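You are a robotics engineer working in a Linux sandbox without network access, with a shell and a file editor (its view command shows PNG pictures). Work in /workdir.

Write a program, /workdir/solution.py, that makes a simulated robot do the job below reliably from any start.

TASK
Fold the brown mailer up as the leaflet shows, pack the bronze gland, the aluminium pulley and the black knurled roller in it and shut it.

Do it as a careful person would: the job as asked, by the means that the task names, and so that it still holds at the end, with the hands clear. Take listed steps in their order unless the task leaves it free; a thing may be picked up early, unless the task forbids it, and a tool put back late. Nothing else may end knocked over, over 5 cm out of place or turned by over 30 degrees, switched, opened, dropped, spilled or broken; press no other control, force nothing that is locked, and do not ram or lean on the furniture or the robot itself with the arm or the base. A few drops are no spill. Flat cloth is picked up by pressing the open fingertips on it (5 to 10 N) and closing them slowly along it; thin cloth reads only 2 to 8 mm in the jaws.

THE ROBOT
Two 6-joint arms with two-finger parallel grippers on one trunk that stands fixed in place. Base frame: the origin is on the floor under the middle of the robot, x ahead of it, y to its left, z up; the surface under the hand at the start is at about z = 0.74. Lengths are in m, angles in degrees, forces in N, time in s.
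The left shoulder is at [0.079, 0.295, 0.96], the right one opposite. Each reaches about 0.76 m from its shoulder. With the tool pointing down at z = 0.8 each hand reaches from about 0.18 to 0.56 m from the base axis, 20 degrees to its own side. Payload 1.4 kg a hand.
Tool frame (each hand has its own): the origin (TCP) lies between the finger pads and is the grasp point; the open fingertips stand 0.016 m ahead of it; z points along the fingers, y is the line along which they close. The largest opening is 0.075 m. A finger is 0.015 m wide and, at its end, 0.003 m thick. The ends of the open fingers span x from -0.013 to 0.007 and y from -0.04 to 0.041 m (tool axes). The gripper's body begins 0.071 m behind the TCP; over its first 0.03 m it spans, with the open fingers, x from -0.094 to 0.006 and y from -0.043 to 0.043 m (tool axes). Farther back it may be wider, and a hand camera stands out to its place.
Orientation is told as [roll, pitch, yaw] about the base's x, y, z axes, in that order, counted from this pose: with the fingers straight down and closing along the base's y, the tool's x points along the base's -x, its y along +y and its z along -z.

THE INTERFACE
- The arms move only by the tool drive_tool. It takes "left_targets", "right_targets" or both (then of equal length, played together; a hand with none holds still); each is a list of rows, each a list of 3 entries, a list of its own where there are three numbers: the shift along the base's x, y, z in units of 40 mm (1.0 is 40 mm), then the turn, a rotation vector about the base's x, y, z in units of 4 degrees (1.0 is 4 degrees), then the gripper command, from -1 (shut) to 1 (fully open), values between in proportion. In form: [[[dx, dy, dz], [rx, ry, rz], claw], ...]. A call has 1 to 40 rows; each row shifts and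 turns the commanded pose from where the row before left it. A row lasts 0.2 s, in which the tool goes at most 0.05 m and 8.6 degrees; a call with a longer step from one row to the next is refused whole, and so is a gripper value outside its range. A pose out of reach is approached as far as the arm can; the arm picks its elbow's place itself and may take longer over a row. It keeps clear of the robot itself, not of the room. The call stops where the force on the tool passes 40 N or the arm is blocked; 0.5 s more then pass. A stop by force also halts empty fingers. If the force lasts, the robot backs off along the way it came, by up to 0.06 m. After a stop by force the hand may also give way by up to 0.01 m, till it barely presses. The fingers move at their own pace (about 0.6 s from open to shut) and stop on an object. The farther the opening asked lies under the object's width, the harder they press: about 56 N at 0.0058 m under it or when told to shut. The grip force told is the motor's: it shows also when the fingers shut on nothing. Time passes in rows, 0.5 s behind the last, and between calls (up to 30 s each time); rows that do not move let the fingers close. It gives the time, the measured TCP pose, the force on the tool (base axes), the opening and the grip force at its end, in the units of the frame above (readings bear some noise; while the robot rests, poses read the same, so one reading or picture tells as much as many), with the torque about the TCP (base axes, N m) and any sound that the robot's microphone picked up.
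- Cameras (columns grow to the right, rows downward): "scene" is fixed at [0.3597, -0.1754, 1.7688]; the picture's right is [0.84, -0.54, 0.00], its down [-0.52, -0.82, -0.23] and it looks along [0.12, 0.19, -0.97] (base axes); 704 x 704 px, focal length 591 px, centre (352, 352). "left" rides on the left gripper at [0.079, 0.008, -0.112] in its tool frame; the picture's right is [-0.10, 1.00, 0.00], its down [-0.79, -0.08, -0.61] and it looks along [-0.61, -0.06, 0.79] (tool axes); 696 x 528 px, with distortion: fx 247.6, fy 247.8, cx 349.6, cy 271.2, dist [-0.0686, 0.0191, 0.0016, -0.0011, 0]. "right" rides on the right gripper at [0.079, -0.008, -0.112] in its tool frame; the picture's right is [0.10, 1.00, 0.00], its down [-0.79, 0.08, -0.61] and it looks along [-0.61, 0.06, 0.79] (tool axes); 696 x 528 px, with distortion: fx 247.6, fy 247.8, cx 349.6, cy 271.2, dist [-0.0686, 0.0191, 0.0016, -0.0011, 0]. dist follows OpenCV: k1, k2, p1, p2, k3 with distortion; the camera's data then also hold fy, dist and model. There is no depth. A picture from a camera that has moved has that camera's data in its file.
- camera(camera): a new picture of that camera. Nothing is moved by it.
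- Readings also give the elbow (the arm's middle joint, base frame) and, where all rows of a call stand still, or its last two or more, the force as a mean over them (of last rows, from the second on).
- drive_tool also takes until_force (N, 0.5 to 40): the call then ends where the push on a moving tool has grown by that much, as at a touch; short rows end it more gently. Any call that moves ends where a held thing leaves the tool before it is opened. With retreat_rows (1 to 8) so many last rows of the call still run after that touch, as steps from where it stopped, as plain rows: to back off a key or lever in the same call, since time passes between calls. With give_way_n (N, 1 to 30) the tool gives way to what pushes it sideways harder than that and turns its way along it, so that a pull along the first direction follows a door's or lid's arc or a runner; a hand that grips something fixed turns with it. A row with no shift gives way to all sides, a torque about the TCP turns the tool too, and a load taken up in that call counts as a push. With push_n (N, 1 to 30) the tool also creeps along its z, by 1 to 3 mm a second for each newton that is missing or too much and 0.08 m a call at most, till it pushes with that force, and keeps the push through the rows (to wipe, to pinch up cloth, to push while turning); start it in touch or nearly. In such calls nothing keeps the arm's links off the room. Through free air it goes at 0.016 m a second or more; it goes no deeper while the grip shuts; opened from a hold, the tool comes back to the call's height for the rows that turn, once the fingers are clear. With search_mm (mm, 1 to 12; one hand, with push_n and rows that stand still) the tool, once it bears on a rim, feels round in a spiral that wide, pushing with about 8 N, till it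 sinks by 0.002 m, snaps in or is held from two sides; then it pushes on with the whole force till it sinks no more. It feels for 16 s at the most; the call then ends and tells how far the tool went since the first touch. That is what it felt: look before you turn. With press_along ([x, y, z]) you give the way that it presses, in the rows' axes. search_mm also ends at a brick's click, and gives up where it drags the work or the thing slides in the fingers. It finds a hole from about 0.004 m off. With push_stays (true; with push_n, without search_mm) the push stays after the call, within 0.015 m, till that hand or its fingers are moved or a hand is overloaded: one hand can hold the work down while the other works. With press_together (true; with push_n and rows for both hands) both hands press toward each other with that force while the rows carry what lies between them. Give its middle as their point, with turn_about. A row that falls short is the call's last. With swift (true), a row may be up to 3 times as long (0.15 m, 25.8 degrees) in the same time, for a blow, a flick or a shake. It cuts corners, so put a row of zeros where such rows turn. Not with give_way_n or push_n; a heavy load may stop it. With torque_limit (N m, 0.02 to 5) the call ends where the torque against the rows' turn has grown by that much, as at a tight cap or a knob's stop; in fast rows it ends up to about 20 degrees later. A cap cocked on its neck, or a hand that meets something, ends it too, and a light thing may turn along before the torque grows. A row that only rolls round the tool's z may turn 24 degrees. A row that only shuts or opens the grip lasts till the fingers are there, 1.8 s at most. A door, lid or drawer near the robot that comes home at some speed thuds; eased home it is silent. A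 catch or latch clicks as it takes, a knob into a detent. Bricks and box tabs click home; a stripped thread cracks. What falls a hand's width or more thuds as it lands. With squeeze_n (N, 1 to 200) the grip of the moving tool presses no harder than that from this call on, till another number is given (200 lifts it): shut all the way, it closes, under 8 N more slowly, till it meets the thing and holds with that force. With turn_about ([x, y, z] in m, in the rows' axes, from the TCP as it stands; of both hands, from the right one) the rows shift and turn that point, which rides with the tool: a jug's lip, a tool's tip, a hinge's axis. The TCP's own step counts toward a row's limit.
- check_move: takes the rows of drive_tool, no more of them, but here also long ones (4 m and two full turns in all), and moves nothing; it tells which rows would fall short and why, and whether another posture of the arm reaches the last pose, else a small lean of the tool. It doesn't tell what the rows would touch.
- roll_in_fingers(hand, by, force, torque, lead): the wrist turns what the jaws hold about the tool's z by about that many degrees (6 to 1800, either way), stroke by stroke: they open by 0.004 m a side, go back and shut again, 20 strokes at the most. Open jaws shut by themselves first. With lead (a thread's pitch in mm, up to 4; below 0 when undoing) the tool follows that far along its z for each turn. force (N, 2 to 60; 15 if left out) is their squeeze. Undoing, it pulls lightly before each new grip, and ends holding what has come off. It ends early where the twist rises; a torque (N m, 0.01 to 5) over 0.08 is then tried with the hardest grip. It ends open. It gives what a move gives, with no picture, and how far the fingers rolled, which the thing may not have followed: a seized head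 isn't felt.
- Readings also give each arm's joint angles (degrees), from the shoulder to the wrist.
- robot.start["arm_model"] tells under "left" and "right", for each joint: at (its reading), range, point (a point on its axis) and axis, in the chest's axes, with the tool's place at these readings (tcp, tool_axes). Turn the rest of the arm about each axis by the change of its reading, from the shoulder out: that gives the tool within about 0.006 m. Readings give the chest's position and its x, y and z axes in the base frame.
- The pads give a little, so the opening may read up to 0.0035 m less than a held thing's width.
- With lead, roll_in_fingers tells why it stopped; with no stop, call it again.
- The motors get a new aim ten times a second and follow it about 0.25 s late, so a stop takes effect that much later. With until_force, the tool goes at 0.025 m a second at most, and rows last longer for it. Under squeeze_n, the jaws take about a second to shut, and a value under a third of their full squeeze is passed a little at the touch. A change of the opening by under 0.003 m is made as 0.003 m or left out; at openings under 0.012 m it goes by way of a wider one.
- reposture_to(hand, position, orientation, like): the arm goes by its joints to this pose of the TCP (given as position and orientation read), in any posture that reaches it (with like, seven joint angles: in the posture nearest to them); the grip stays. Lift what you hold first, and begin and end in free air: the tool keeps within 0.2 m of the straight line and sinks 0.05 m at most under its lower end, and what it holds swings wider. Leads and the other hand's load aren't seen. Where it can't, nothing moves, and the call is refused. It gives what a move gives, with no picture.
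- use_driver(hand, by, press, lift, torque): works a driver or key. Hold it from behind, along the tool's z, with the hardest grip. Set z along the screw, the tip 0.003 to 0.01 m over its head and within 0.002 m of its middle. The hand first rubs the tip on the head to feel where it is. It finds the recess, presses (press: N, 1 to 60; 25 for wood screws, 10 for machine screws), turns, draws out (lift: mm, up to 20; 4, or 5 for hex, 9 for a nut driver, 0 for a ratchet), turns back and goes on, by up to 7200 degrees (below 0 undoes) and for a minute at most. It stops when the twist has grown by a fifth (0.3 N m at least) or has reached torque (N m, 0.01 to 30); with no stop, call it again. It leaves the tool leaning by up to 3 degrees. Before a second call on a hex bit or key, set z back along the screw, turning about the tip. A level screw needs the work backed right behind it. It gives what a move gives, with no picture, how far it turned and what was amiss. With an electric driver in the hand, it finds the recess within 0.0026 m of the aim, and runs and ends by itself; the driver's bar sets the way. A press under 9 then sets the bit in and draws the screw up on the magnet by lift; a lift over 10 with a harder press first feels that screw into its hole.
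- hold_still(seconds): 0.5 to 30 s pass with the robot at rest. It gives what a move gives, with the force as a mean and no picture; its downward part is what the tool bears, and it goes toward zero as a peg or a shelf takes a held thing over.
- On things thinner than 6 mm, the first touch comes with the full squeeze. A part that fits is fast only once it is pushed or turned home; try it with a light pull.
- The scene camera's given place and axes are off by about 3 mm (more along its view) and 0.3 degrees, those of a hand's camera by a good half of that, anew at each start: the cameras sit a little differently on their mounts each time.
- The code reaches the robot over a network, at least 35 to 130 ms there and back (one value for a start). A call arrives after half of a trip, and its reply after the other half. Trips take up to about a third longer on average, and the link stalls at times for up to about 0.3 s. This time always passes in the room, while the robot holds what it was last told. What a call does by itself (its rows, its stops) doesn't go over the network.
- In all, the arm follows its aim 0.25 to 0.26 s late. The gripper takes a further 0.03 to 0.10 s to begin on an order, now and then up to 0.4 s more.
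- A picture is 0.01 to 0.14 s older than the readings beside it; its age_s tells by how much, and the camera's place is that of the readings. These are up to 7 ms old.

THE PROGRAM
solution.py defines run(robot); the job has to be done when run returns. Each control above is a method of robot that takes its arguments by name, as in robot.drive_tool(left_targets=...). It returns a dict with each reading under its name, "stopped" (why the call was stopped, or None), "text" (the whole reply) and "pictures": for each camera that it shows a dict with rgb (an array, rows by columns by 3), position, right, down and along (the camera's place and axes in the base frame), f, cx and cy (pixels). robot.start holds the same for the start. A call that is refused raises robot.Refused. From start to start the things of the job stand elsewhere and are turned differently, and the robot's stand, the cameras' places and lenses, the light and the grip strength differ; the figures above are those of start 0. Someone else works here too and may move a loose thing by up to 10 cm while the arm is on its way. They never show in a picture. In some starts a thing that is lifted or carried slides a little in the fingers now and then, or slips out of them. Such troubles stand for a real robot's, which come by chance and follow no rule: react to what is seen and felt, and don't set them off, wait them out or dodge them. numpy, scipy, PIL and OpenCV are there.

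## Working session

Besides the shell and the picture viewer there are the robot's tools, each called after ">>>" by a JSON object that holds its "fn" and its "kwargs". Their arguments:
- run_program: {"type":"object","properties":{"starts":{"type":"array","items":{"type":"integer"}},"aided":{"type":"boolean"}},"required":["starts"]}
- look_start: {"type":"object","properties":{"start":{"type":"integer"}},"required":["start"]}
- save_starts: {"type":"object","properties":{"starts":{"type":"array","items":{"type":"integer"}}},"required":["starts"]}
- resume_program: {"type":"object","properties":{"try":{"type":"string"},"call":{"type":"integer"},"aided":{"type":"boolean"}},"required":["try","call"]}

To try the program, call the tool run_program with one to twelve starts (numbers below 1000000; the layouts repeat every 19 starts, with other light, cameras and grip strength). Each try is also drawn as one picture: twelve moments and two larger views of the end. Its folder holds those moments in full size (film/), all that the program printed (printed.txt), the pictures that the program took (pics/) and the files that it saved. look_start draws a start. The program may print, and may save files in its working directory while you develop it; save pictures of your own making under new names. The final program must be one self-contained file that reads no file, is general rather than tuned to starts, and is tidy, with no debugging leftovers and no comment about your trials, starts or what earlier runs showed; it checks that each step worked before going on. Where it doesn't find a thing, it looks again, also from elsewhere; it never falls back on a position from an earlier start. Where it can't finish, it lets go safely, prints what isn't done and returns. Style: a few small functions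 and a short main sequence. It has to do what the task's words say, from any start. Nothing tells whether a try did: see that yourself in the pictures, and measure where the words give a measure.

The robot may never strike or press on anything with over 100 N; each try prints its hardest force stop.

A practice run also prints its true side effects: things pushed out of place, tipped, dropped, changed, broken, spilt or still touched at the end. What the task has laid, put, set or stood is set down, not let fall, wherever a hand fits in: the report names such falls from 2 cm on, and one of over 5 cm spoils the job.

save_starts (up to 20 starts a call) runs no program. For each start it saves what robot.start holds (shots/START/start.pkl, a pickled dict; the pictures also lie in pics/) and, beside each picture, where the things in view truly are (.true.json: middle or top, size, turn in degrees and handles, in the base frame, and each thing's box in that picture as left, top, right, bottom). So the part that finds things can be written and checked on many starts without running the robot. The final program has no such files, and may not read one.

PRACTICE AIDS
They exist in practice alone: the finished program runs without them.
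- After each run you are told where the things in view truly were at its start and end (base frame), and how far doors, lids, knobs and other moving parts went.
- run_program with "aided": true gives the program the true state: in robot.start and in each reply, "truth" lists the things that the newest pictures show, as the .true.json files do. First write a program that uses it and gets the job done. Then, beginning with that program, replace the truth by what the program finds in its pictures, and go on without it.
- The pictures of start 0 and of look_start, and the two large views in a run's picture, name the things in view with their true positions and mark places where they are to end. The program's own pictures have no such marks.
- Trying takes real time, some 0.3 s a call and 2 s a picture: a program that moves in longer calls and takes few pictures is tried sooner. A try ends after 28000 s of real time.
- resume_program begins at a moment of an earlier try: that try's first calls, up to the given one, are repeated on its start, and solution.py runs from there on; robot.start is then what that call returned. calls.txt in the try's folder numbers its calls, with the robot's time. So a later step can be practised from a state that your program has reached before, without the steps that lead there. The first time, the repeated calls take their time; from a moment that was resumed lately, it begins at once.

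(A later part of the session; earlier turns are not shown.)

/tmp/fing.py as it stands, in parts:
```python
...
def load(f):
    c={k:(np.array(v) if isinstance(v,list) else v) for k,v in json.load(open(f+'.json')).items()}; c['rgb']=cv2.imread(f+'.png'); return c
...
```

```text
truly, at the end (base frame, m): brown mailer left wall top middle [0.412, 0.102, 0.808], turned to 89.5 degrees (shut 90.0, open 0.0); brown mailer right wall top middle [0.412, -0.089, 0.808], turned to 89.7 degrees (shut 90.0, open 0.0); brown mailer left outer wall middle [0.412, 0.105, 0.775], turned to 89.6 degrees (shut 90.0, open 0.0); brown mailer left inner wall middle [0.412, 0.098, 0.775], turned to 89.9 degrees (shut 90.0, open 0.0); brown mailer left lid wing middle [0.413, 0.092, 0.781], turned to 92.9 degrees (shut 90.0, open 0.0); brown mailer right outer wall middle [0.412, -0.092, 0.775], turned to 89.6 degrees (shut 90.0, open 0.0); brown mailer right inner wall middle [0.412, -0.085, 0.775], turned to 89.7 degrees (shut 90.0, open 0.0); brown mailer right lid wing middle [0.414, -0.079, 0.781], turned to 94.0 degrees (shut 90.0, open 0.0); brown mailer lid middle [0.412, 0.006, 0.805], turned to 91.4 degrees (shut 90.0, open 0.0); brown mailer front wall middle [0.358, 0.006, 0.774], turned to 89.2 degrees (shut 90.0, open 0.0); brown mailer tuck flap middle [0.361, 0.006, 0.773], turned to 88.2 degrees (shut 90.0, open 0.0); brown mailer back wall middle [0.465, 0.006, 0.775], turned to 91.1 degrees (shut 90.0, open 0.0)
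truly, parts that move: brown mailer left lid wing turns from 90 (shut) to 0 (open) degrees: 0 at the start, -0.7 to 172 on the way, 92.9 at the end; brown mailer tuck flap turns from 90 (shut) to 0 (open) degrees: -0 at the start, -0 to 130.5 on the way, 88.2 at the end; brown mailer lid turns from 90 (shut) to 0 (open) degrees: -0 at the start, -1.9 to 91.4 on the way, 91.4 at the end; brown mailer left back ear turns from 90 (shut) to 0 (open) degrees: 0 at the start, -47 to 172 on the way, 89.5 at the end; brown mailer back wall turns from 90 (shut) to 0 (open) degrees: -0 at the start, -0 to 153.1 on the way, 91.1 at the end; brown mailer right lid wing turns from 90 (shut) to 0 (open) degrees: 0 at the start, 0 to 172 on the way, 94 at the end; brown mailer right back ear turns from 90 (shut) to 0 (open) degrees: 0 at the start, -47 to 165.6 on the way, 89.5 at the end; brown mailer right inner wall turns from 90 (shut) to 0 (open) degrees: 0 at the start, 0 to 111.1 on the way, 89.7 at the end
The mailer is folded, packed and shut.

start 406: the program ran to its end; ended at 933 s after 635 calls; force stops 0; side effects: none; picture: runs/126_start406/film.png
truly, at the start (base frame, m): brown mailer middle [0.269, -0.01, 0.741], turned -84.0 degrees; bronze gland middle [0.514, 0.248, 0.748], turned -40.0 degrees; brown mailer inside top [0.273, -0.01, 0.743], turned -84.0 degrees; aluminium pulley middle [0.586, 0.149, 0.748], turned -85.0 degrees; black knurled roller middle [0.381, -0.418, 0.748], turned -176.0 degrees; brown mailer right back ear middle [0.366, -0.12, 0.741], turned to 0.0 degrees (shut 90.0, open 0.0); brown mailer right inner wall middle [0.289, -0.213, 0.741], turned to 0.0 degrees (shut 90.0, open 0.0); brown mailer right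 wall top middle [0.285, -0.177, 0.741], turned to 0.0 degrees (shut 90.0, open 0.0); brown mailer right outer wall middle [0.282, -0.141, 0.741], turned to -0.0 degrees (shut 90.0, open 0.0); brown mailer right lid wing middle [0.451, -0.104, 0.741], turned to 0.0 degrees (shut 90.0, open 0.0); brown mailer back wall middle [0.356, -0.001, 0.741], turned to -0.0 degrees (shut 90.0, open 0.0); brown mailer right front ear middle [0.195, -0.137, 0.741], turned to -0.0 degrees (shut 90.0, open 0.0); brown mailer lid middle [0.441, 0.007, 0.741], turned to -0.0 degrees (shut 90.0, open 0.0); brown mailer tuck flap middle [0.522, 0.015, 0.741], turned to -0.0 degrees (shut 90.0, open 0.0); brown mailer front wall middle [0.183, -0.018, 0.741], turned to -0.0 degrees (shut 90.0, open 0.0); brown mailer left inner wall middle [0.249, 0.193, 0.741], turned to 0.0 degrees (shut 90.0, open 0.0)
truly, at the end (base frame, m): brown mailer middle [0.406, 0.007, 0.741], turned -92.0 degrees; brown mailer left wall top middle [0.409, 0.102, 0.808], turned to 90.4 degrees (shut 90.0, open 0.0); brown mailer right wall top middle [0.403, -0.088, 0.808], turned to 89.1 degrees (shut 90.0, open 0.0); brown mailer left outer wall middle [0.409, 0.105, 0.775], turned to 89.6 degrees (shut 90.0, open 0.0); brown mailer right outer wall middle [0.403, -0.092, 0.775], turned to 89.6 degrees (shut 90.0, open 0.0); brown mailer left inner wall middle [0.409, 0.098, 0.775], turned to 89.0 degrees (shut 90.0, open 0.0); brown mailer left lid wing middle [0.41, 0.093, 0.781], turned to 92.3 degrees (shut 90.0, open 0.0); brown mailer right inner wall middle [0.403, -0.085, 0.775], turned to 90.3 degrees (shut 90.0, open 0.0); brown mailer right lid wing middle [0.404, -0.078, 0.781], turned to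 94.4 degrees (shut 90.0, open 0.0); brown mailer lid middle [0.406, 0.007, 0.805], turned to 91.3 degrees (shut 90.0, open 0.0); brown mailer front wall middle [0.351, 0.009, 0.774], turned to 89.2 degrees (shut 90.0, open 0.0); brown mailer tuck flap middle [0.354, 0.008, 0.773], turned to 88.3 degrees (shut 90.0, open 0.0); brown mailer back wall middle [0.459, 0.005, 0.775], turned to 91.1 degrees (shut 90.0, open 0.0); leaflet middle [0.766, -0.133, 0.873], turned -99.0 degrees
truly, parts that move: brown mailer right back ear turns from 90 (shut) to 0 (open) degrees: 0 at the start, -69.2 to 170.6 on the way, 89.6 at the end; brown mailer right inner wall turns from 90 (shut) to 0 (open) degrees: 0 at the start, 0 to 111.1 on the way, 90.3 at the end; brown mailer right wall top turns from 90 (shut) to 0 (open) degrees: 0 at the start, -0.3 to 98.6 on the way, 89.1 at the end; brown mailer right outer wall turns from 90 (shut) to 0 (open) degrees: -0 at the start, -0 to 90.6 on the way, 89.6 at the end; brown mailer right lid wing turns from 90 (shut) to 0 (open) degrees: 0 at the start, 0 to 172 on the way, 94.4 at the end; brown mailer back wall turns from 90 (shut) to 0 (open) degrees: -0 at the start, -0 to 159.7 on the way, 91.1 at the end; brown mailer right front ear turns from 90 (shut) to 0 (open) degrees: -0 at the start, -14.9 to 166 on the way, 89.6 at the end; brown mailer lid turns from 90 (shut) to 0 (open) degrees: -0 at the start, -5.3 to 91.4 on the way, 91.3 at the end
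The mailer is folded, packed and shut.

start 407: the program ran to its end; ended at 1040 s after 726 calls; force stops 0; side effects: none; picture: runs/126_start407/film.png
truly, at the start (base frame, m): brown mailer middle [0.358, -0.08, 0.741], turned -30.0 degrees; bronze gland middle [0.319, 0.351, 0.748], turned -176.0 degrees; brown mailer inside top [0.36, -0.076, 0.743], turned -30.0 degrees; aluminium pulley middle [0.505, 0.363, 0.748], turned -73.0 degrees; black knurled roller middle [0.428, -0.306, 0.748], turned 133.0 degrees; brown mailer front wall middle [0.315, -0.155, 0.741], turned to 0.0 degrees (shut 90.0, open 0.0); brown mailer right front ear middle [0.418, -0.213, 0.741], turned to -0.0 degrees (shut 90.0, open 0.0); brown mailer right outer wall middle [0.472, -0.146, 0.741], turned to -0.0 degrees (shut 90.0, open 0.0); brown mailer right wall top middle [0.503, -0.164, 0.741], turned to 0.0 degrees (shut 90.0, open 0.0); brown mailer left front ear middle [0.212, -0.094, 0.741], turned to -0.0 degrees (shut 90.0, open 0.0); brown mailer back wall middle [0.402, -0.004, 0.741], turned to -0.0 degrees (shut 90.0, open 0.0); brown mailer right back ear middle [0.504, -0.065, 0.741], turned to 0.0 degrees (shut 90.0, open 0.0); brown mailer left lid wing middle [0.348, 0.125, 0.741], turned to 0.0 degrees (shut 90.0, open 0.0); brown mailer right inner wall middle [0.534, -0.182, 0.741], turned to 0.0 degrees (shut 90.0, open 0.0); brown mailer left outer wall middle [0.244, -0.014, 0.741], turned to -0.0 degrees (shut 90.0, open 0.0); brown mailer left back ear middle [0.298, 0.054, 0.741], turned to 0.0 degrees (shut 90.0, open 0.0)
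truly, at the end (base frame, m): brown mailer middle [0.408, 0.003, 0.741], turned -89.0 degrees; brown mailer right wall top middle [0.409, -0.092, 0.808], turned to 89.9 degrees (shut 90.0, open 0.0); brown mailer left wall top middle [0.407, 0.099, 0.808], turned to 89.3 degrees (shut 90.0, open 0.0); brown mailer right outer wall middle [0.409, -0.095, 0.775], turned to 89.6 degrees (shut 90.0, open 0.0); brown mailer left outer wall middle [0.407, 0.102, 0.775], turned to 89.6 degrees (shut 90.0, open 0.0); brown mailer right inner wall middle [0.409, -0.088, 0.775], turned to 89.5 degrees (shut 90.0, open 0.0); brown mailer left inner wall middle [0.407, 0.095, 0.775], turned to 90.1 degrees (shut 90.0, open 0.0); brown mailer right lid wing middle [0.41, -0.08, 0.781], turned to 97.3 degrees (shut 90.0, open 0.0); brown mailer left lid wing middle [0.408, 0.088, 0.781], turned to 96.4 degrees (shut 90.0, open 0.0); brown mailer lid middle [0.408, 0.003, 0.805], turned to 91.4 degrees (shut 90.0, open 0.0); brown mailer front wall middle [0.353, 0.003, 0.774], turned to 89.2 degrees (shut 90.0, open 0.0); brown mailer tuck flap middle [0.356, 0.003, 0.773], turned to 88.2 degrees (shut 90.0, open 0.0); brown mailer back wall middle [0.461, 0.004, 0.775], turned to 91.2 degrees (shut 90.0, open 0.0); leaflet middle [0.774, 0.066, 0.873], turned -78.0 degrees
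truly, parts that move: brown mailer front wall turns from 90 (shut) to 0 (open) degrees: 0 at the start, 0 to 139.6 on the way, 89.2 at the end; brown mailer right front ear turns from 90 (shut) to 0 (open) degrees: -0 at the start, -9.5 to 160.8 on the way, 89.5 at the end; brown mailer right outer wall turns from 90 (shut) to 0 (open) degrees: -0 at the start, -0 to 90.5 on the way, 89.6 at the end; brown mailer right wall top turns from 90 (shut) to 0 (open) degrees: 0 at the start, -0.3 to 98.7 on the way, 89.9 at the end; brown mailer left front ear turns from 90 (shut) to 0 (open) degrees: -0 at the start, -9.5 to 164.4 on the way, 89.8 at the end; brown mailer back wall turns from 90 (shut) to 0 (open) degrees: -0 at the start, -0 to 158.8 on the way, 91.2 at the end; brown mailer right back ear turns from 90 (shut) to 0 (open) degrees: 0 at the start, -66 to 167.4 on the way, 89.5 at the end; brown mailer left lid wing turns from 90 (shut) to 0 (open) degrees: 0 at the start, -0.8 to 172 on the way, 96.4 at the end
The mailer is folded, packed and shut.

start 408: the program ran to its end; ended at 956 s after 645 calls; force stops 0; side effects: none; picture: runs/126_start408/film.png
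truly, at the start (base frame, m): brown mailer middle [0.425, -0.101, 0.741], turned -96.0 degrees; bronze gland middle [0.473, 0.302, 0.748], turned -169.0 degrees; brown mailer inside top [0.429, -0.102, 0.743], turned -96.0 degrees; aluminium pulley middle [0.536, 0.18, 0.748], turned 22.0 degrees; black knurled roller middle [0.561, -0.396, 0.748], turned 10.0 degrees; brown mailer right front ear middle [0.328, -0.211, 0.741], turned to -0.0 degrees (shut 90.0, open 0.0); brown mailer front wall middle [0.338, -0.093, 0.741], turned to 0.0 degrees (shut 90.0, open 0.0); brown mailer right outer wall middle [0.412, -0.232, 0.741], turned to -0.0 degrees (shut 90.0, open 0.0); brown mailer right wall top middle [0.409, -0.268, 0.741], turned to 0.0 degrees (shut 90.0, open 0.0); brown mailer right inner wall middle [0.405, -0.304, 0.741], turned to 0.0 degrees (shut 90.0, open 0.0); brown mailer right back ear middle [0.499, -0.228, 0.741], turned to 0.0 degrees (shut 90.0, open 0.0); brown mailer back wall middle [0.511, -0.11, 0.741], turned to -0.0 degrees (shut 90.0, open 0.0); brown mailer left front ear middle [0.351, 0.025, 0.741], turned to -0.0 degrees (shut 90.0, open 0.0); brown mailer left outer wall middle [0.437, 0.03, 0.741], turned to -0.0 degrees (shut 90.0, open 0.0); brown mailer right lid wing middle [0.586, -0.229, 0.741], turned to 0.0 degrees (shut 90.0, open 0.0); brown mailer left back ear middle [0.521, 0.009, 0.741], turned to 0.0 degrees (shut 90.0, open 0.0)
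truly, at the end (base frame, m): brown mailer right wall top middle [0.415, -0.099, 0.808], turned to 89.8 degrees (shut 90.0, open 0.0); brown mailer left wall top middle [0.414, 0.092, 0.808], turned to 85.8 degrees (shut 90.0, open 0.0); brown mailer left outer wall middle [0.414, 0.095, 0.775], turned to 89.6 degrees (shut 90.0, open 0.0); brown mailer right outer wall middle [0.416, -0.102, 0.775], turned to 89.6 degrees (shut 90.0, open 0.0); brown mailer left inner wall middle [0.414, 0.088, 0.776], turned to 93.5 degrees (shut 90.0, open 0.0); brown mailer right inner wall middle [0.415, -0.095, 0.775], turned to 89.6 degrees (shut 90.0, open 0.0); brown mailer right lid wing middle [0.417, -0.089, 0.781], turned to 93.0 degrees (shut 90.0, open 0.0); brown mailer left lid wing middle [0.416, 0.082, 0.781], turned to 93.1 degrees (shut 90.0, open 0.0); brown mailer lid middle [0.415, -0.004, 0.805], turned to 91.4 degrees (shut 90.0, open 0.0); brown mailer front wall middle [0.361, -0.004, 0.774], turned to 89.2 degrees (shut 90.0, open 0.0); brown mailer tuck flap middle [0.364, -0.004, 0.773], turned to 88.2 degrees (shut 90.0, open 0.0); brown mailer back wall middle [0.468, -0.003, 0.775], turned to 91.2 degrees (shut 90.0, open 0.0)
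truly, parts that move: brown mailer right front ear turns from 90 (shut) to 0 (open) degrees: -0 at the start, -9.3 to 162.1 on the way, 89.5 at the end; brown mailer front wall turns from 90 (shut) to 0 (open) degrees: 0 at the start, 0 to 139.2 on the way, 89.2 at the end; brown mailer right outer wall turns from 90 (shut) to 0 (open) degrees: -0 at the start, -0 to 90.5 on the way, 89.6 at the end; brown mailer right wall top turns from 90 (shut) to 0 (open) degrees: 0 at the start, -0.3 to 98.8 on the way, 89.8 at the end; brown mailer right inner wall turns from 90 (shut) to 0 (open) degrees: 0 at the start, 0 to 110.6 on the way, 89.6 at the end; brown mailer right back ear turns from 90 (shut) to 0 (open) degrees: 0 at the start, -60.1 to 167.1 on the way, 89.5 at the end; brown mailer back wall turns from 90 (shut) to 0 (open) degrees: -0 at the start, -0 to 157 on the way, 91.2 at the end; brown mailer left front ear turns from 90 (shut) to 0 (open) degrees: -0 at the start, -9.3 to 163 on the way, 89.5 at the end
The mailer is folded, packed and shut.

start 409: the program ran to its end; ended at 955 s after 652 calls; force stops 0; side effects: none; picture: runs/126_start409/film.png
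truly, at the start (base frame, m): brown mailer middle [0.371, 0.036, 0.741], turned -101.0 degrees; bronze gland middle [0.337, 0.265, 0.748], turned -47.0 degrees; brown mailer inside top [0.375, 0.036, 0.743], turned -101.0 degrees; aluminium pulley middle [0.535, 0.243, 0.748], turned -148.0 degrees; black knurled roller middle [0.556, -0.235, 0.748], turned 101.0 degrees; brown mailer right wall top middle [0.339, -0.128, 0.741], turned to 0.0 degrees (shut 90.0, open 0.0); brown mailer right outer wall middle [0.346, -0.093, 0.741], turned to -0.0 degrees (shut 90.0, open 0.0); brown mailer right inner wall middle [0.332, -0.163, 0.741], turned to 0.0 degrees (shut 90.0, open 0.0); brown mailer right front ear middle [0.265, -0.064, 0.741], turned to -0.0 degrees (shut 90.0, open 0.0); brown mailer right back ear middle [0.433, -0.097, 0.741], turned to 0.0 degrees (shut 90.0, open 0.0); brown mailer front wall middle [0.286, 0.053, 0.741], turned to 0.0 degrees (shut 90.0, open 0.0); brown mailer left front ear middle [0.31, 0.17, 0.741], turned to -0.0 degrees (shut 90.0, open 0.0); brown mailer left wall top middle [0.404, 0.201, 0.741], turned to 0.0 degrees (shut 90.0, open 0.0); brown mailer left inner wall middle [0.411, 0.236, 0.741], turned to 0.0 degrees (shut 90.0, open 0.0); brown mailer back wall middle [0.457, 0.02, 0.741], turned to -0.0 degrees (shut 90.0, open 0.0); brown mailer left outer wall middle [0.397, 0.166, 0.741], turned to -0.0 degrees (shut 90.0, open 0.0)
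truly, at the end (base frame, m): brown mailer left wall top middle [0.407, 0.098, 0.808], turned to 89.6 degrees (shut 90.0, open 0.0); brown mailer right wall top middle [0.41, -0.092, 0.808], turned to 86.6 degrees (shut 90.0, open 0.0); brown mailer left outer wall middle [0.407, 0.101, 0.775], turned to 89.6 degrees (shut 90.0, open 0.0); brown mailer left inner wall middle [0.407, 0.094, 0.775], turned to 89.8 degrees (shut 90.0, open 0.0); brown mailer left lid wing middle [0.408, 0.089, 0.781], turned to 92.7 degrees (shut 90.0, open 0.0); brown mailer right outer wall middle [0.41, -0.096, 0.775], turned to 89.6 degrees (shut 90.0, open 0.0); brown mailer right inner wall middle [0.41, -0.088, 0.775], turned to 92.8 degrees (shut 90.0, open 0.0); brown mailer right lid wing middle [0.412, -0.083, 0.781], turned to 92.5 degrees (shut 90.0, open 0.0); brown mailer lid middle [0.409, 0.003, 0.805], turned to 91.4 degrees (shut 90.0, open 0.0); brown mailer front wall middle [0.354, 0.002, 0.774], turned to 89.2 degrees (shut 90.0, open 0.0); brown mailer tuck flap middle [0.357, 0.002, 0.773], turned to 88.2 degrees (shut 90.0, open 0.0); brown mailer back wall middle [0.462, 0.004, 0.775], turned to 91.2 degrees (shut 90.0, open 0.0)
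truly, parts that move: brown mailer right wall top turns from 90 (shut) to 0 (open) degrees: 0 at the start, -0.3 to 98.5 on the way, 86.6 at the end; brown mailer right outer wall turns from 90 (shut) to 0 (open) degrees: -0 at the start, -0 to 90.6 on the way, 89.6 at the end; brown mailer right inner wall turns from 90 (shut) to 0 (open) degrees: 0 at the start, 0 to 110.3 on the way, 92.8 at the end; brown mailer right front ear turns from 90 (shut) to 0 (open) degrees: -0 at the start, -13.2 to 166 on the way, 89.5 at the end; brown mailer right back ear turns from 90 (shut) to 0 (open) degrees: 0 at the start, -76.1 to 172 on the way, 89.5 at the end; brown mailer front wall turns from 90 (shut) to 0 (open) degrees: 0 at the start, 0 to 141.5 on the way, 89.2 at the end; brown mailer left front ear turns from 90 (shut) to 0 (open) degrees: -0 at the start, -13.2 to 164.3 on the way, 89.5 at the end; brown mailer left wall top turns from 90 (shut) to 0 (open) degrees: 0 at the start, 0 to 98.7 on the way, 89.6 at the end
The mailer is folded, packed and shut.

start 410: the program ran to its end; ended at 902 s after 634 calls; force stops 0; side effects: none; picture: runs/126_start410/film.png
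truly, at the start (base frame, m): brown mailer middle [0.399, 0.038, 0.741], turned -85.0 degrees; bronze gland middle [0.603, 0.24, 0.748], turned -127.0 degrees; brown mailer inside top [0.403, 0.038, 0.743], turned -85.0 degrees; aluminium pulley middle [0.517, 0.208, 0.748], turned -17.0 degrees; black knurled roller middle [0.636, -0.25, 0.748], turned -118.0 degrees; brown mailer right front ear middle [0.323, -0.087, 0.741], turned to -0.0 degrees (shut 90.0, open 0.0); brown mailer right outer wall middle [0.409, -0.093, 0.741], turned to -0.0 degrees (shut 90.0, open 0.0); brown mailer right wall top middle [0.412, -0.129, 0.741], turned to 0.0 degrees (shut 90.0, open 0.0); brown mailer right inner wall middle [0.415, -0.165, 0.741], turned to 0.0 degrees (shut 90.0, open 0.0); brown mailer front wall middle [0.312, 0.031, 0.741], turned to 0.0 degrees (shut 90.0, open 0.0); brown mailer right back ear middle [0.494, -0.073, 0.741], turned to 0.0 degrees (shut 90.0, open 0.0); brown mailer back wall middle [0.486, 0.045, 0.741], turned to -0.0 degrees (shut 90.0, open 0.0); brown mailer left front ear middle [0.304, 0.15, 0.741], turned to -0.0 degrees (shut 90.0, open 0.0); brown mailer right lid wing middle [0.579, -0.059, 0.741], turned to 0.0 degrees (shut 90.0, open 0.0); brown mailer left outer wall middle [0.388, 0.169, 0.741], turned to -0.0 degrees (shut 90.0, open 0.0); brown mailer lid middle [0.571, 0.052, 0.741], turned to -0.0 degrees (shut 90.0, open 0.0)
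truly, at the end (base frame, m): brown mailer left wall top middle [0.405, 0.1, 0.808], turned to 83.2 degrees (shut 90.0, open 0.0); brown mailer right wall top middle [0.403, -0.09, 0.808], turned to 86.2 degrees (shut 90.0, open 0.0); brown mailer left outer wall middle [0.405, 0.104, 0.775], turned to 89.6 degrees (shut 90.0, open 0.0); brown mailer right outer wall middle [0.403, -0.093, 0.775], turned to 89.6 degrees (shut 90.0, open 0.0); brown mailer left inner wall middle [0.405, 0.096, 0.776], turned to 96.1 degrees (shut 90.0, open 0.0); brown mailer left lid wing middle [0.406, 0.09, 0.781], turned to 94.3 degrees (shut 90.0, open 0.0); brown mailer right inner wall middle [0.404, -0.086, 0.776], turned to 93.2 degrees (shut 90.0, open 0.0); brown mailer right lid wing middle [0.405, -0.08, 0.781], turned to 94.9 degrees (shut 90.0, open 0.0); brown mailer lid middle [0.404, 0.005, 0.805], turned to 91.3 degrees (shut 90.0, open 0.0); brown mailer front wall middle [0.35, 0.005, 0.774], turned to 89.2 degrees (shut 90.0, open 0.0); brown mailer tuck flap middle [0.353, 0.005, 0.773], turned to 88.3 degrees (shut 90.0, open 0.0); brown mailer back wall middle [0.457, 0.005, 0.775], turned to 91.1 degrees (shut 90.0, open 0.0)
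truly, parts that move: brown mailer right front ear turns from 90 (shut) to 0 (open) degrees: -0 at the start, -9.8 to 164.7 on the way, 89.5 at the end; brown mailer right outer wall turns from 90 (shut) to 0 (open) degrees: -0 at the start, -0 to 90.6 on the way, 89.6 at the end; brown mailer right wall top turns from 90 (shut) to 0 (open) degrees: 0 at the start, -0.3 to 98.2 on the way, 86.2 at the end; brown mailer right inner wall turns from 90 (shut) to 0 (open) degrees: 0 at the start, 0 to 110.4 on the way, 93.2 at the end; brown mailer front wall turns from 90 (shut) to 0 (open) degrees: 0 at the start, 0 to 139.7 on the way, 89.2 at the end; brown mailer right back ear turns from 90 (shut) to 0 (open) degrees: 0 at the start, -48.3 to 169.8 on the way, 89.5 at the end; brown mailer back wall turns from 90 (shut) to 0 (open) degrees: -0 at the start, -0 to 153.4 on the way, 91.1 at the end; brown mailer left front ear turns from 90 (shut) to 0 (open) degrees: -0 at the start, -9.8 to 166.6 on the way, 89.5 at the end
The mailer is folded, packed and shut.

start 411: the program ran to its end; ended at 1035 s after 694 calls; force stops 0; side effects: none; picture: runs/126_start411/film.png
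truly, at the start (base frame, m): brown mailer middle [0.475, 0.012, 0.741], turned 62.0 degrees; bronze gland middle [0.477, 0.348, 0.748], turned 8.0 degrees; brown mailer inside top [0.471, 0.014, 0.743], turned 62.0 degrees; aluminium pulley middle [0.478, 0.262, 0.748], turned 91.0 degrees; black knurled roller middle [0.645, -0.257, 0.748], turned -88.0 degrees; brown mailer left back ear middle [0.344, -0.053, 0.741], turned to 0.0 degrees (shut 90.0, open 0.0); brown mailer left wall top middle [0.397, -0.136, 0.741], turned to 0.0 degrees (shut 90.0, open 0.0); brown mailer left inner wall middle [0.381, -0.168, 0.741], turned to 0.0 degrees (shut 90.0, open 0.0); brown mailer left outer wall middle [0.414, -0.104, 0.741], turned to -0.0 degrees (shut 90.0, open 0.0); brown mailer left lid wing middle [0.27, -0.007, 0.741], turned to 0.0 degrees (shut 90.0, open 0.0); brown mailer back wall middle [0.398, 0.053, 0.741], turned to -0.0 degrees (shut 90.0, open 0.0); brown mailer left front ear middle [0.496, -0.133, 0.741], turned to -0.0 degrees (shut 90.0, open 0.0); brown mailer lid middle [0.322, 0.092, 0.741], turned to -0.0 degrees (shut 90.0, open 0.0); brown mailer tuck flap middle [0.249, 0.13, 0.741], turned to -0.0 degrees (shut 90.0, open 0.0); brown mailer front wall middle [0.552, -0.028, 0.741], turned to 0.0 degrees (shut 90.0, open 0.0); brown mailer right back ear middle [0.454, 0.157, 0.741], turned to 0.0 degrees (shut 90.0, open 0.0)
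truly, at the end (base frame, m): brown mailer left wall top middle [0.408, 0.103, 0.808], turned to 89.7 degrees (shut 90.0, open 0.0); brown mailer right wall top middle [0.407, -0.087, 0.808], turned to 89.3 degrees (shut 90.0, open 0.0); brown mailer left outer wall middle [0.408, 0.106, 0.775], turned to 89.6 degrees (shut 90.0, open 0.0); brown mailer left inner wall middle [0.408, 0.099, 0.775], turned to 89.7 degrees (shut 90.0, open 0.0); brown mailer left lid wing middle [0.409, 0.094, 0.781], turned to 92.9 degrees (shut 90.0, open 0.0); brown mailer right outer wall middle [0.407, -0.091, 0.775], turned to 89.6 degrees (shut 90.0, open 0.0); brown mailer right inner wall middle [0.407, -0.084, 0.775], turned to 90.1 degrees (shut 90.0, open 0.0); brown mailer right lid wing middle [0.408, -0.077, 0.781], turned to 95.4 degrees (shut 90.0, open 0.0); brown mailer lid middle [0.408, 0.008, 0.805], turned to 91.4 degrees (shut 90.0, open 0.0); brown mailer front wall middle [0.353, 0.008, 0.774], turned to 89.2 degrees (shut 90.0, open 0.0); brown mailer tuck flap middle [0.356, 0.008, 0.773], turned to 88.2 degrees (shut 90.0, open 0.0); brown mailer back wall middle [0.461, 0.007, 0.775], turned to 91.1 degrees (shut 90.0, open 0.0)
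truly, parts that move: brown mailer left back ear turns from 90 (shut) to 0 (open) degrees: 0 at the start, -71.6 to 172 on the way, 89.5 at the end; brown mailer left wall top turns from 90 (shut) to 0 (open) degrees: 0 at the start, 0 to 98.3 on the way, 89.7 at the end; brown mailer left inner wall turns from 90 (shut) to 0 (open) degrees: 0 at the start, 0 to 110.3 on the way, 89.7 at the end; brown mailer left outer wall turns from 90 (shut) to 0 (open) degrees: -0 at the start, -0 to 90.5 on the way, 89.6 at the end; brown mailer left lid wing turns from 90 (shut) to 0 (open) degrees: 0 at the start, -1.1 to 172 on the way, 92.9 at the end; brown mailer back wall turns from 90 (shut) to 0 (open) degrees: -0 at the start, -0 to 160.4 on the way, 91.1 at the end; brown mailer left front ear turns from 90 (shut) to 0 (open) degrees: -0 at the start, -14.6 to 165.8 on the way, 89.5 at the end; brown mailer lid turns from 90 (shut) to 0 (open) degrees: -0 at the start, -5.5 to 91.4 on the way, 91.4 at the end
The mailer is folded, packed and shut.
```

```bash
cd /workdir && python3 inbox2.py 126 && cmp solution.py runs/126_start400/solution.py && echo same; for s in $(seq 400 411); do echo "$s $(cut -d' ' -f4 runs/126_start$s/calls.txt | sort | uniq -c | tr -s ' \n' ' ')"; done; head -3 runs/126_start407/calls.txt
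```

```text
same
400  174 camera 403 drive_tool 74 hold_still 
401  169 camera 400 drive_tool 72 hold_still 
402  172 camera 400 drive_tool 73 hold_still 
403  171 camera 393 drive_tool 72 hold_still 
404  165 camera 392 drive_tool 71 hold_still 
405  178 camera 434 drive_tool 75 hold_still 
406  167 camera 397 drive_tool 71 hold_still 
407  182 camera 465 drive_tool 79 hold_still 
408  169 camera 404 drive_tool 72 hold_still 
409  170 camera 409 drive_tool 73 hold_still 
410  166 camera 397 drive_tool 71 hold_still 
411  184 camera 428 drive_tool 82 hold_still 
1 2.3 s drive_tool
2 3.7 s hold_still
3 3.7 s camera
```

View /workdir/v/a.png

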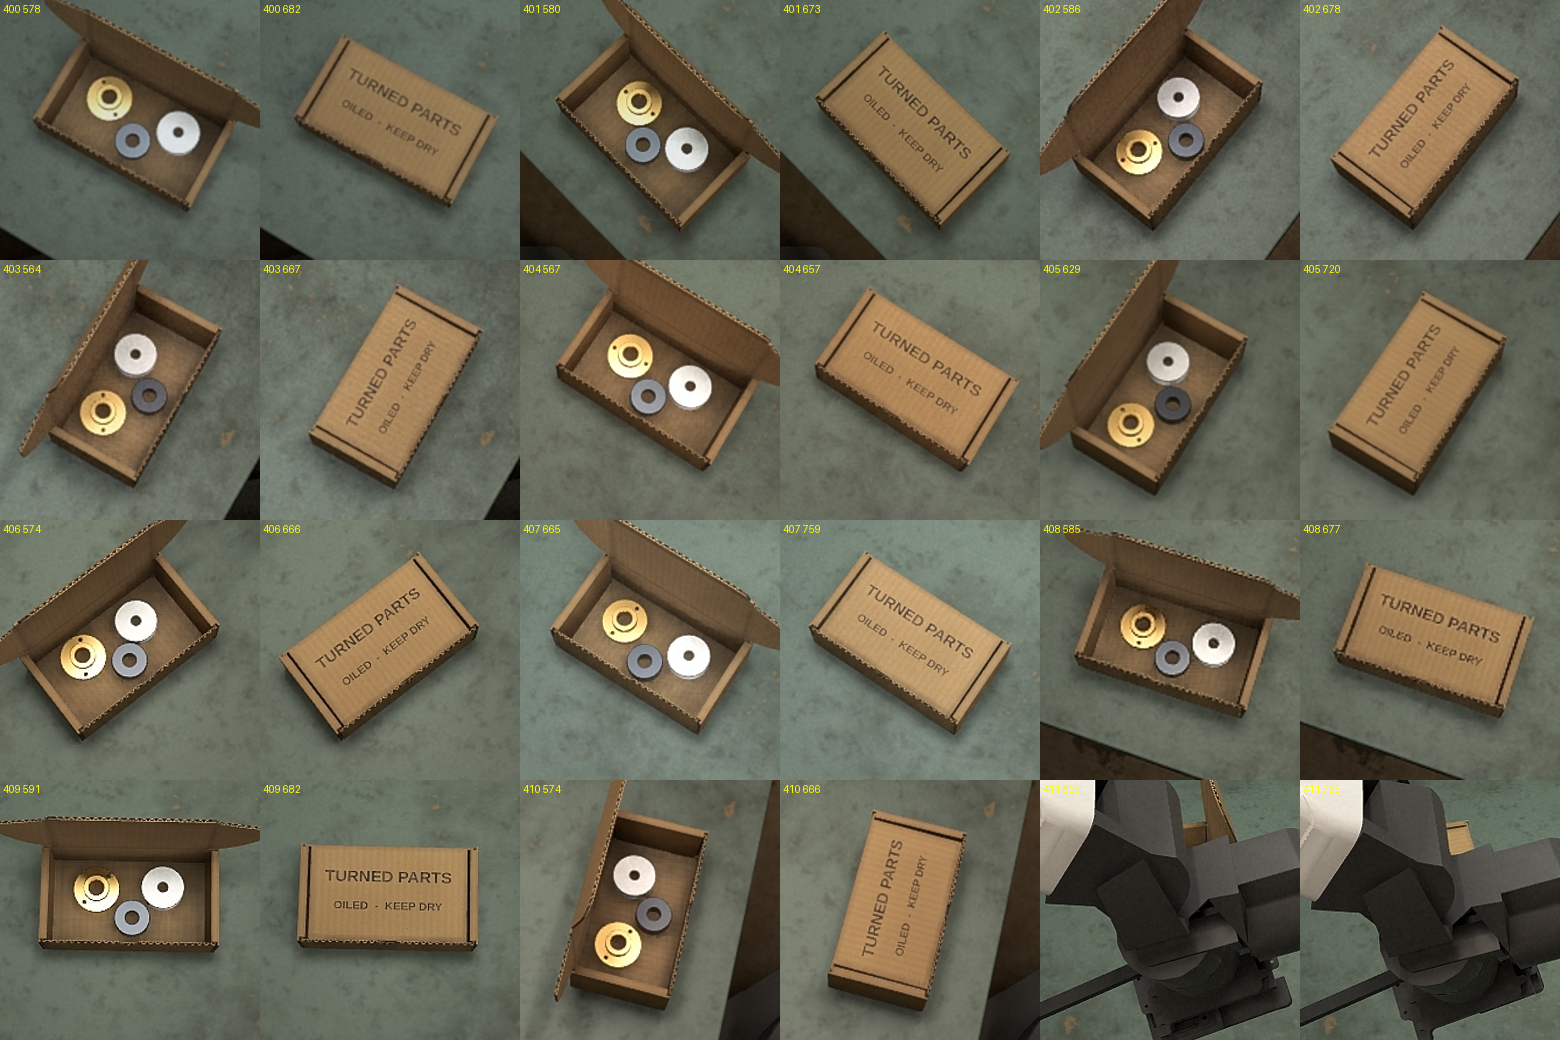

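```bash
cd /workdir && python3 - <<'E'
import glob,os,json,numpy as np
from PIL import Image,ImageDraw
d='runs/126_start411/pics/'
F=sorted(glob.glob(d+'*.png'),key=lambda f:int(os.path.basename(f).split('_')[0]))
pk=[]
for f in F:
    p=json.load(open(f[:-4]+'.json')); n=int(os.path.basename(f).split('_')[0])
    if 'scene' not in f and n>480 and abs(p['position'][1])<0.12 and p['along'][2]<-0.7: pk.append(f)
print([os.path.basename(f) for f in pk])
sel=[f for f in pk if int(os.path.basename(f).split('_')[0])<655][-2:]+[F[-2]]
W=Image.new('RGB',(1500,380))
for k,f in enumerate(sel):
    i=Image.open(f).convert('RGB').crop((100,30,600,410)); ImageDraw.Draw(i).text((3,3),os.path.basename(f),fill=(255,255,0)); W.paste(i,(500*k,0))
W.save('v/a.png')
# number of drive calls between successive looks, to spot repeats
for s in (404,405,407,411):
    L=[l.split() for l in open(f'runs/126_start{s}/calls.txt')]; out=[]; n=0
    for l in L:
        if l[3]=='drive_tool': n+=1
        elif l[3]=='camera' and n: out.append(n); n=0
    print(s,' '.join(map(str,out)))
E
```

```text
['545_left.png', '562_left.png', '589_left.png', '604_left.png', '634_left.png']
404 1 1 1 1 1 1 1 1 1 1 1 10 1 10 1 10 1 1 4 14 13 10 19 2 9 13 3 6 14 11 4 5 14 11 4 3 7 3 1 25 7 1 24 1 17 7 1 17 7 1 18 4 9 5 8 5 3 6 8 3
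405 1 1 1 1 1 1 1 1 1 1 1 10 1 12 1 10 1 1 4 4 4 4 17 12 12 7 13 19 2 11 13 4 14 11 4 5 14 11 4 3 6 3 1 31 8 1 22 1 19 8 1 15 9 1 17 4 9 5 8 5 3 7 8 3
407 1 1 1 1 1 1 1 1 1 1 1 10 1 7 1 10 1 10 1 1 4 4 14 13 10 18 2 9 14 3 7 14 11 4 5 14 11 4 3 6 3 1 23 8 1 52 1 17 10 1 19 1 3 3 1 17 7 1 18 5 11 5 8 5 3 7 8 3
411 1 1 1 1 1 1 1 1 1 1 1 10 1 9 1 10 1 1 4 4 4 15 13 11 20 2 10 13 3 6 14 11 4 5 14 11 4 3 6 3 1 22 8 1 22 1 7 1 10 1 16 1 10 1 3 14 1 8 1 3 17 1 7 9 5 8 5 3 6 8 3
```

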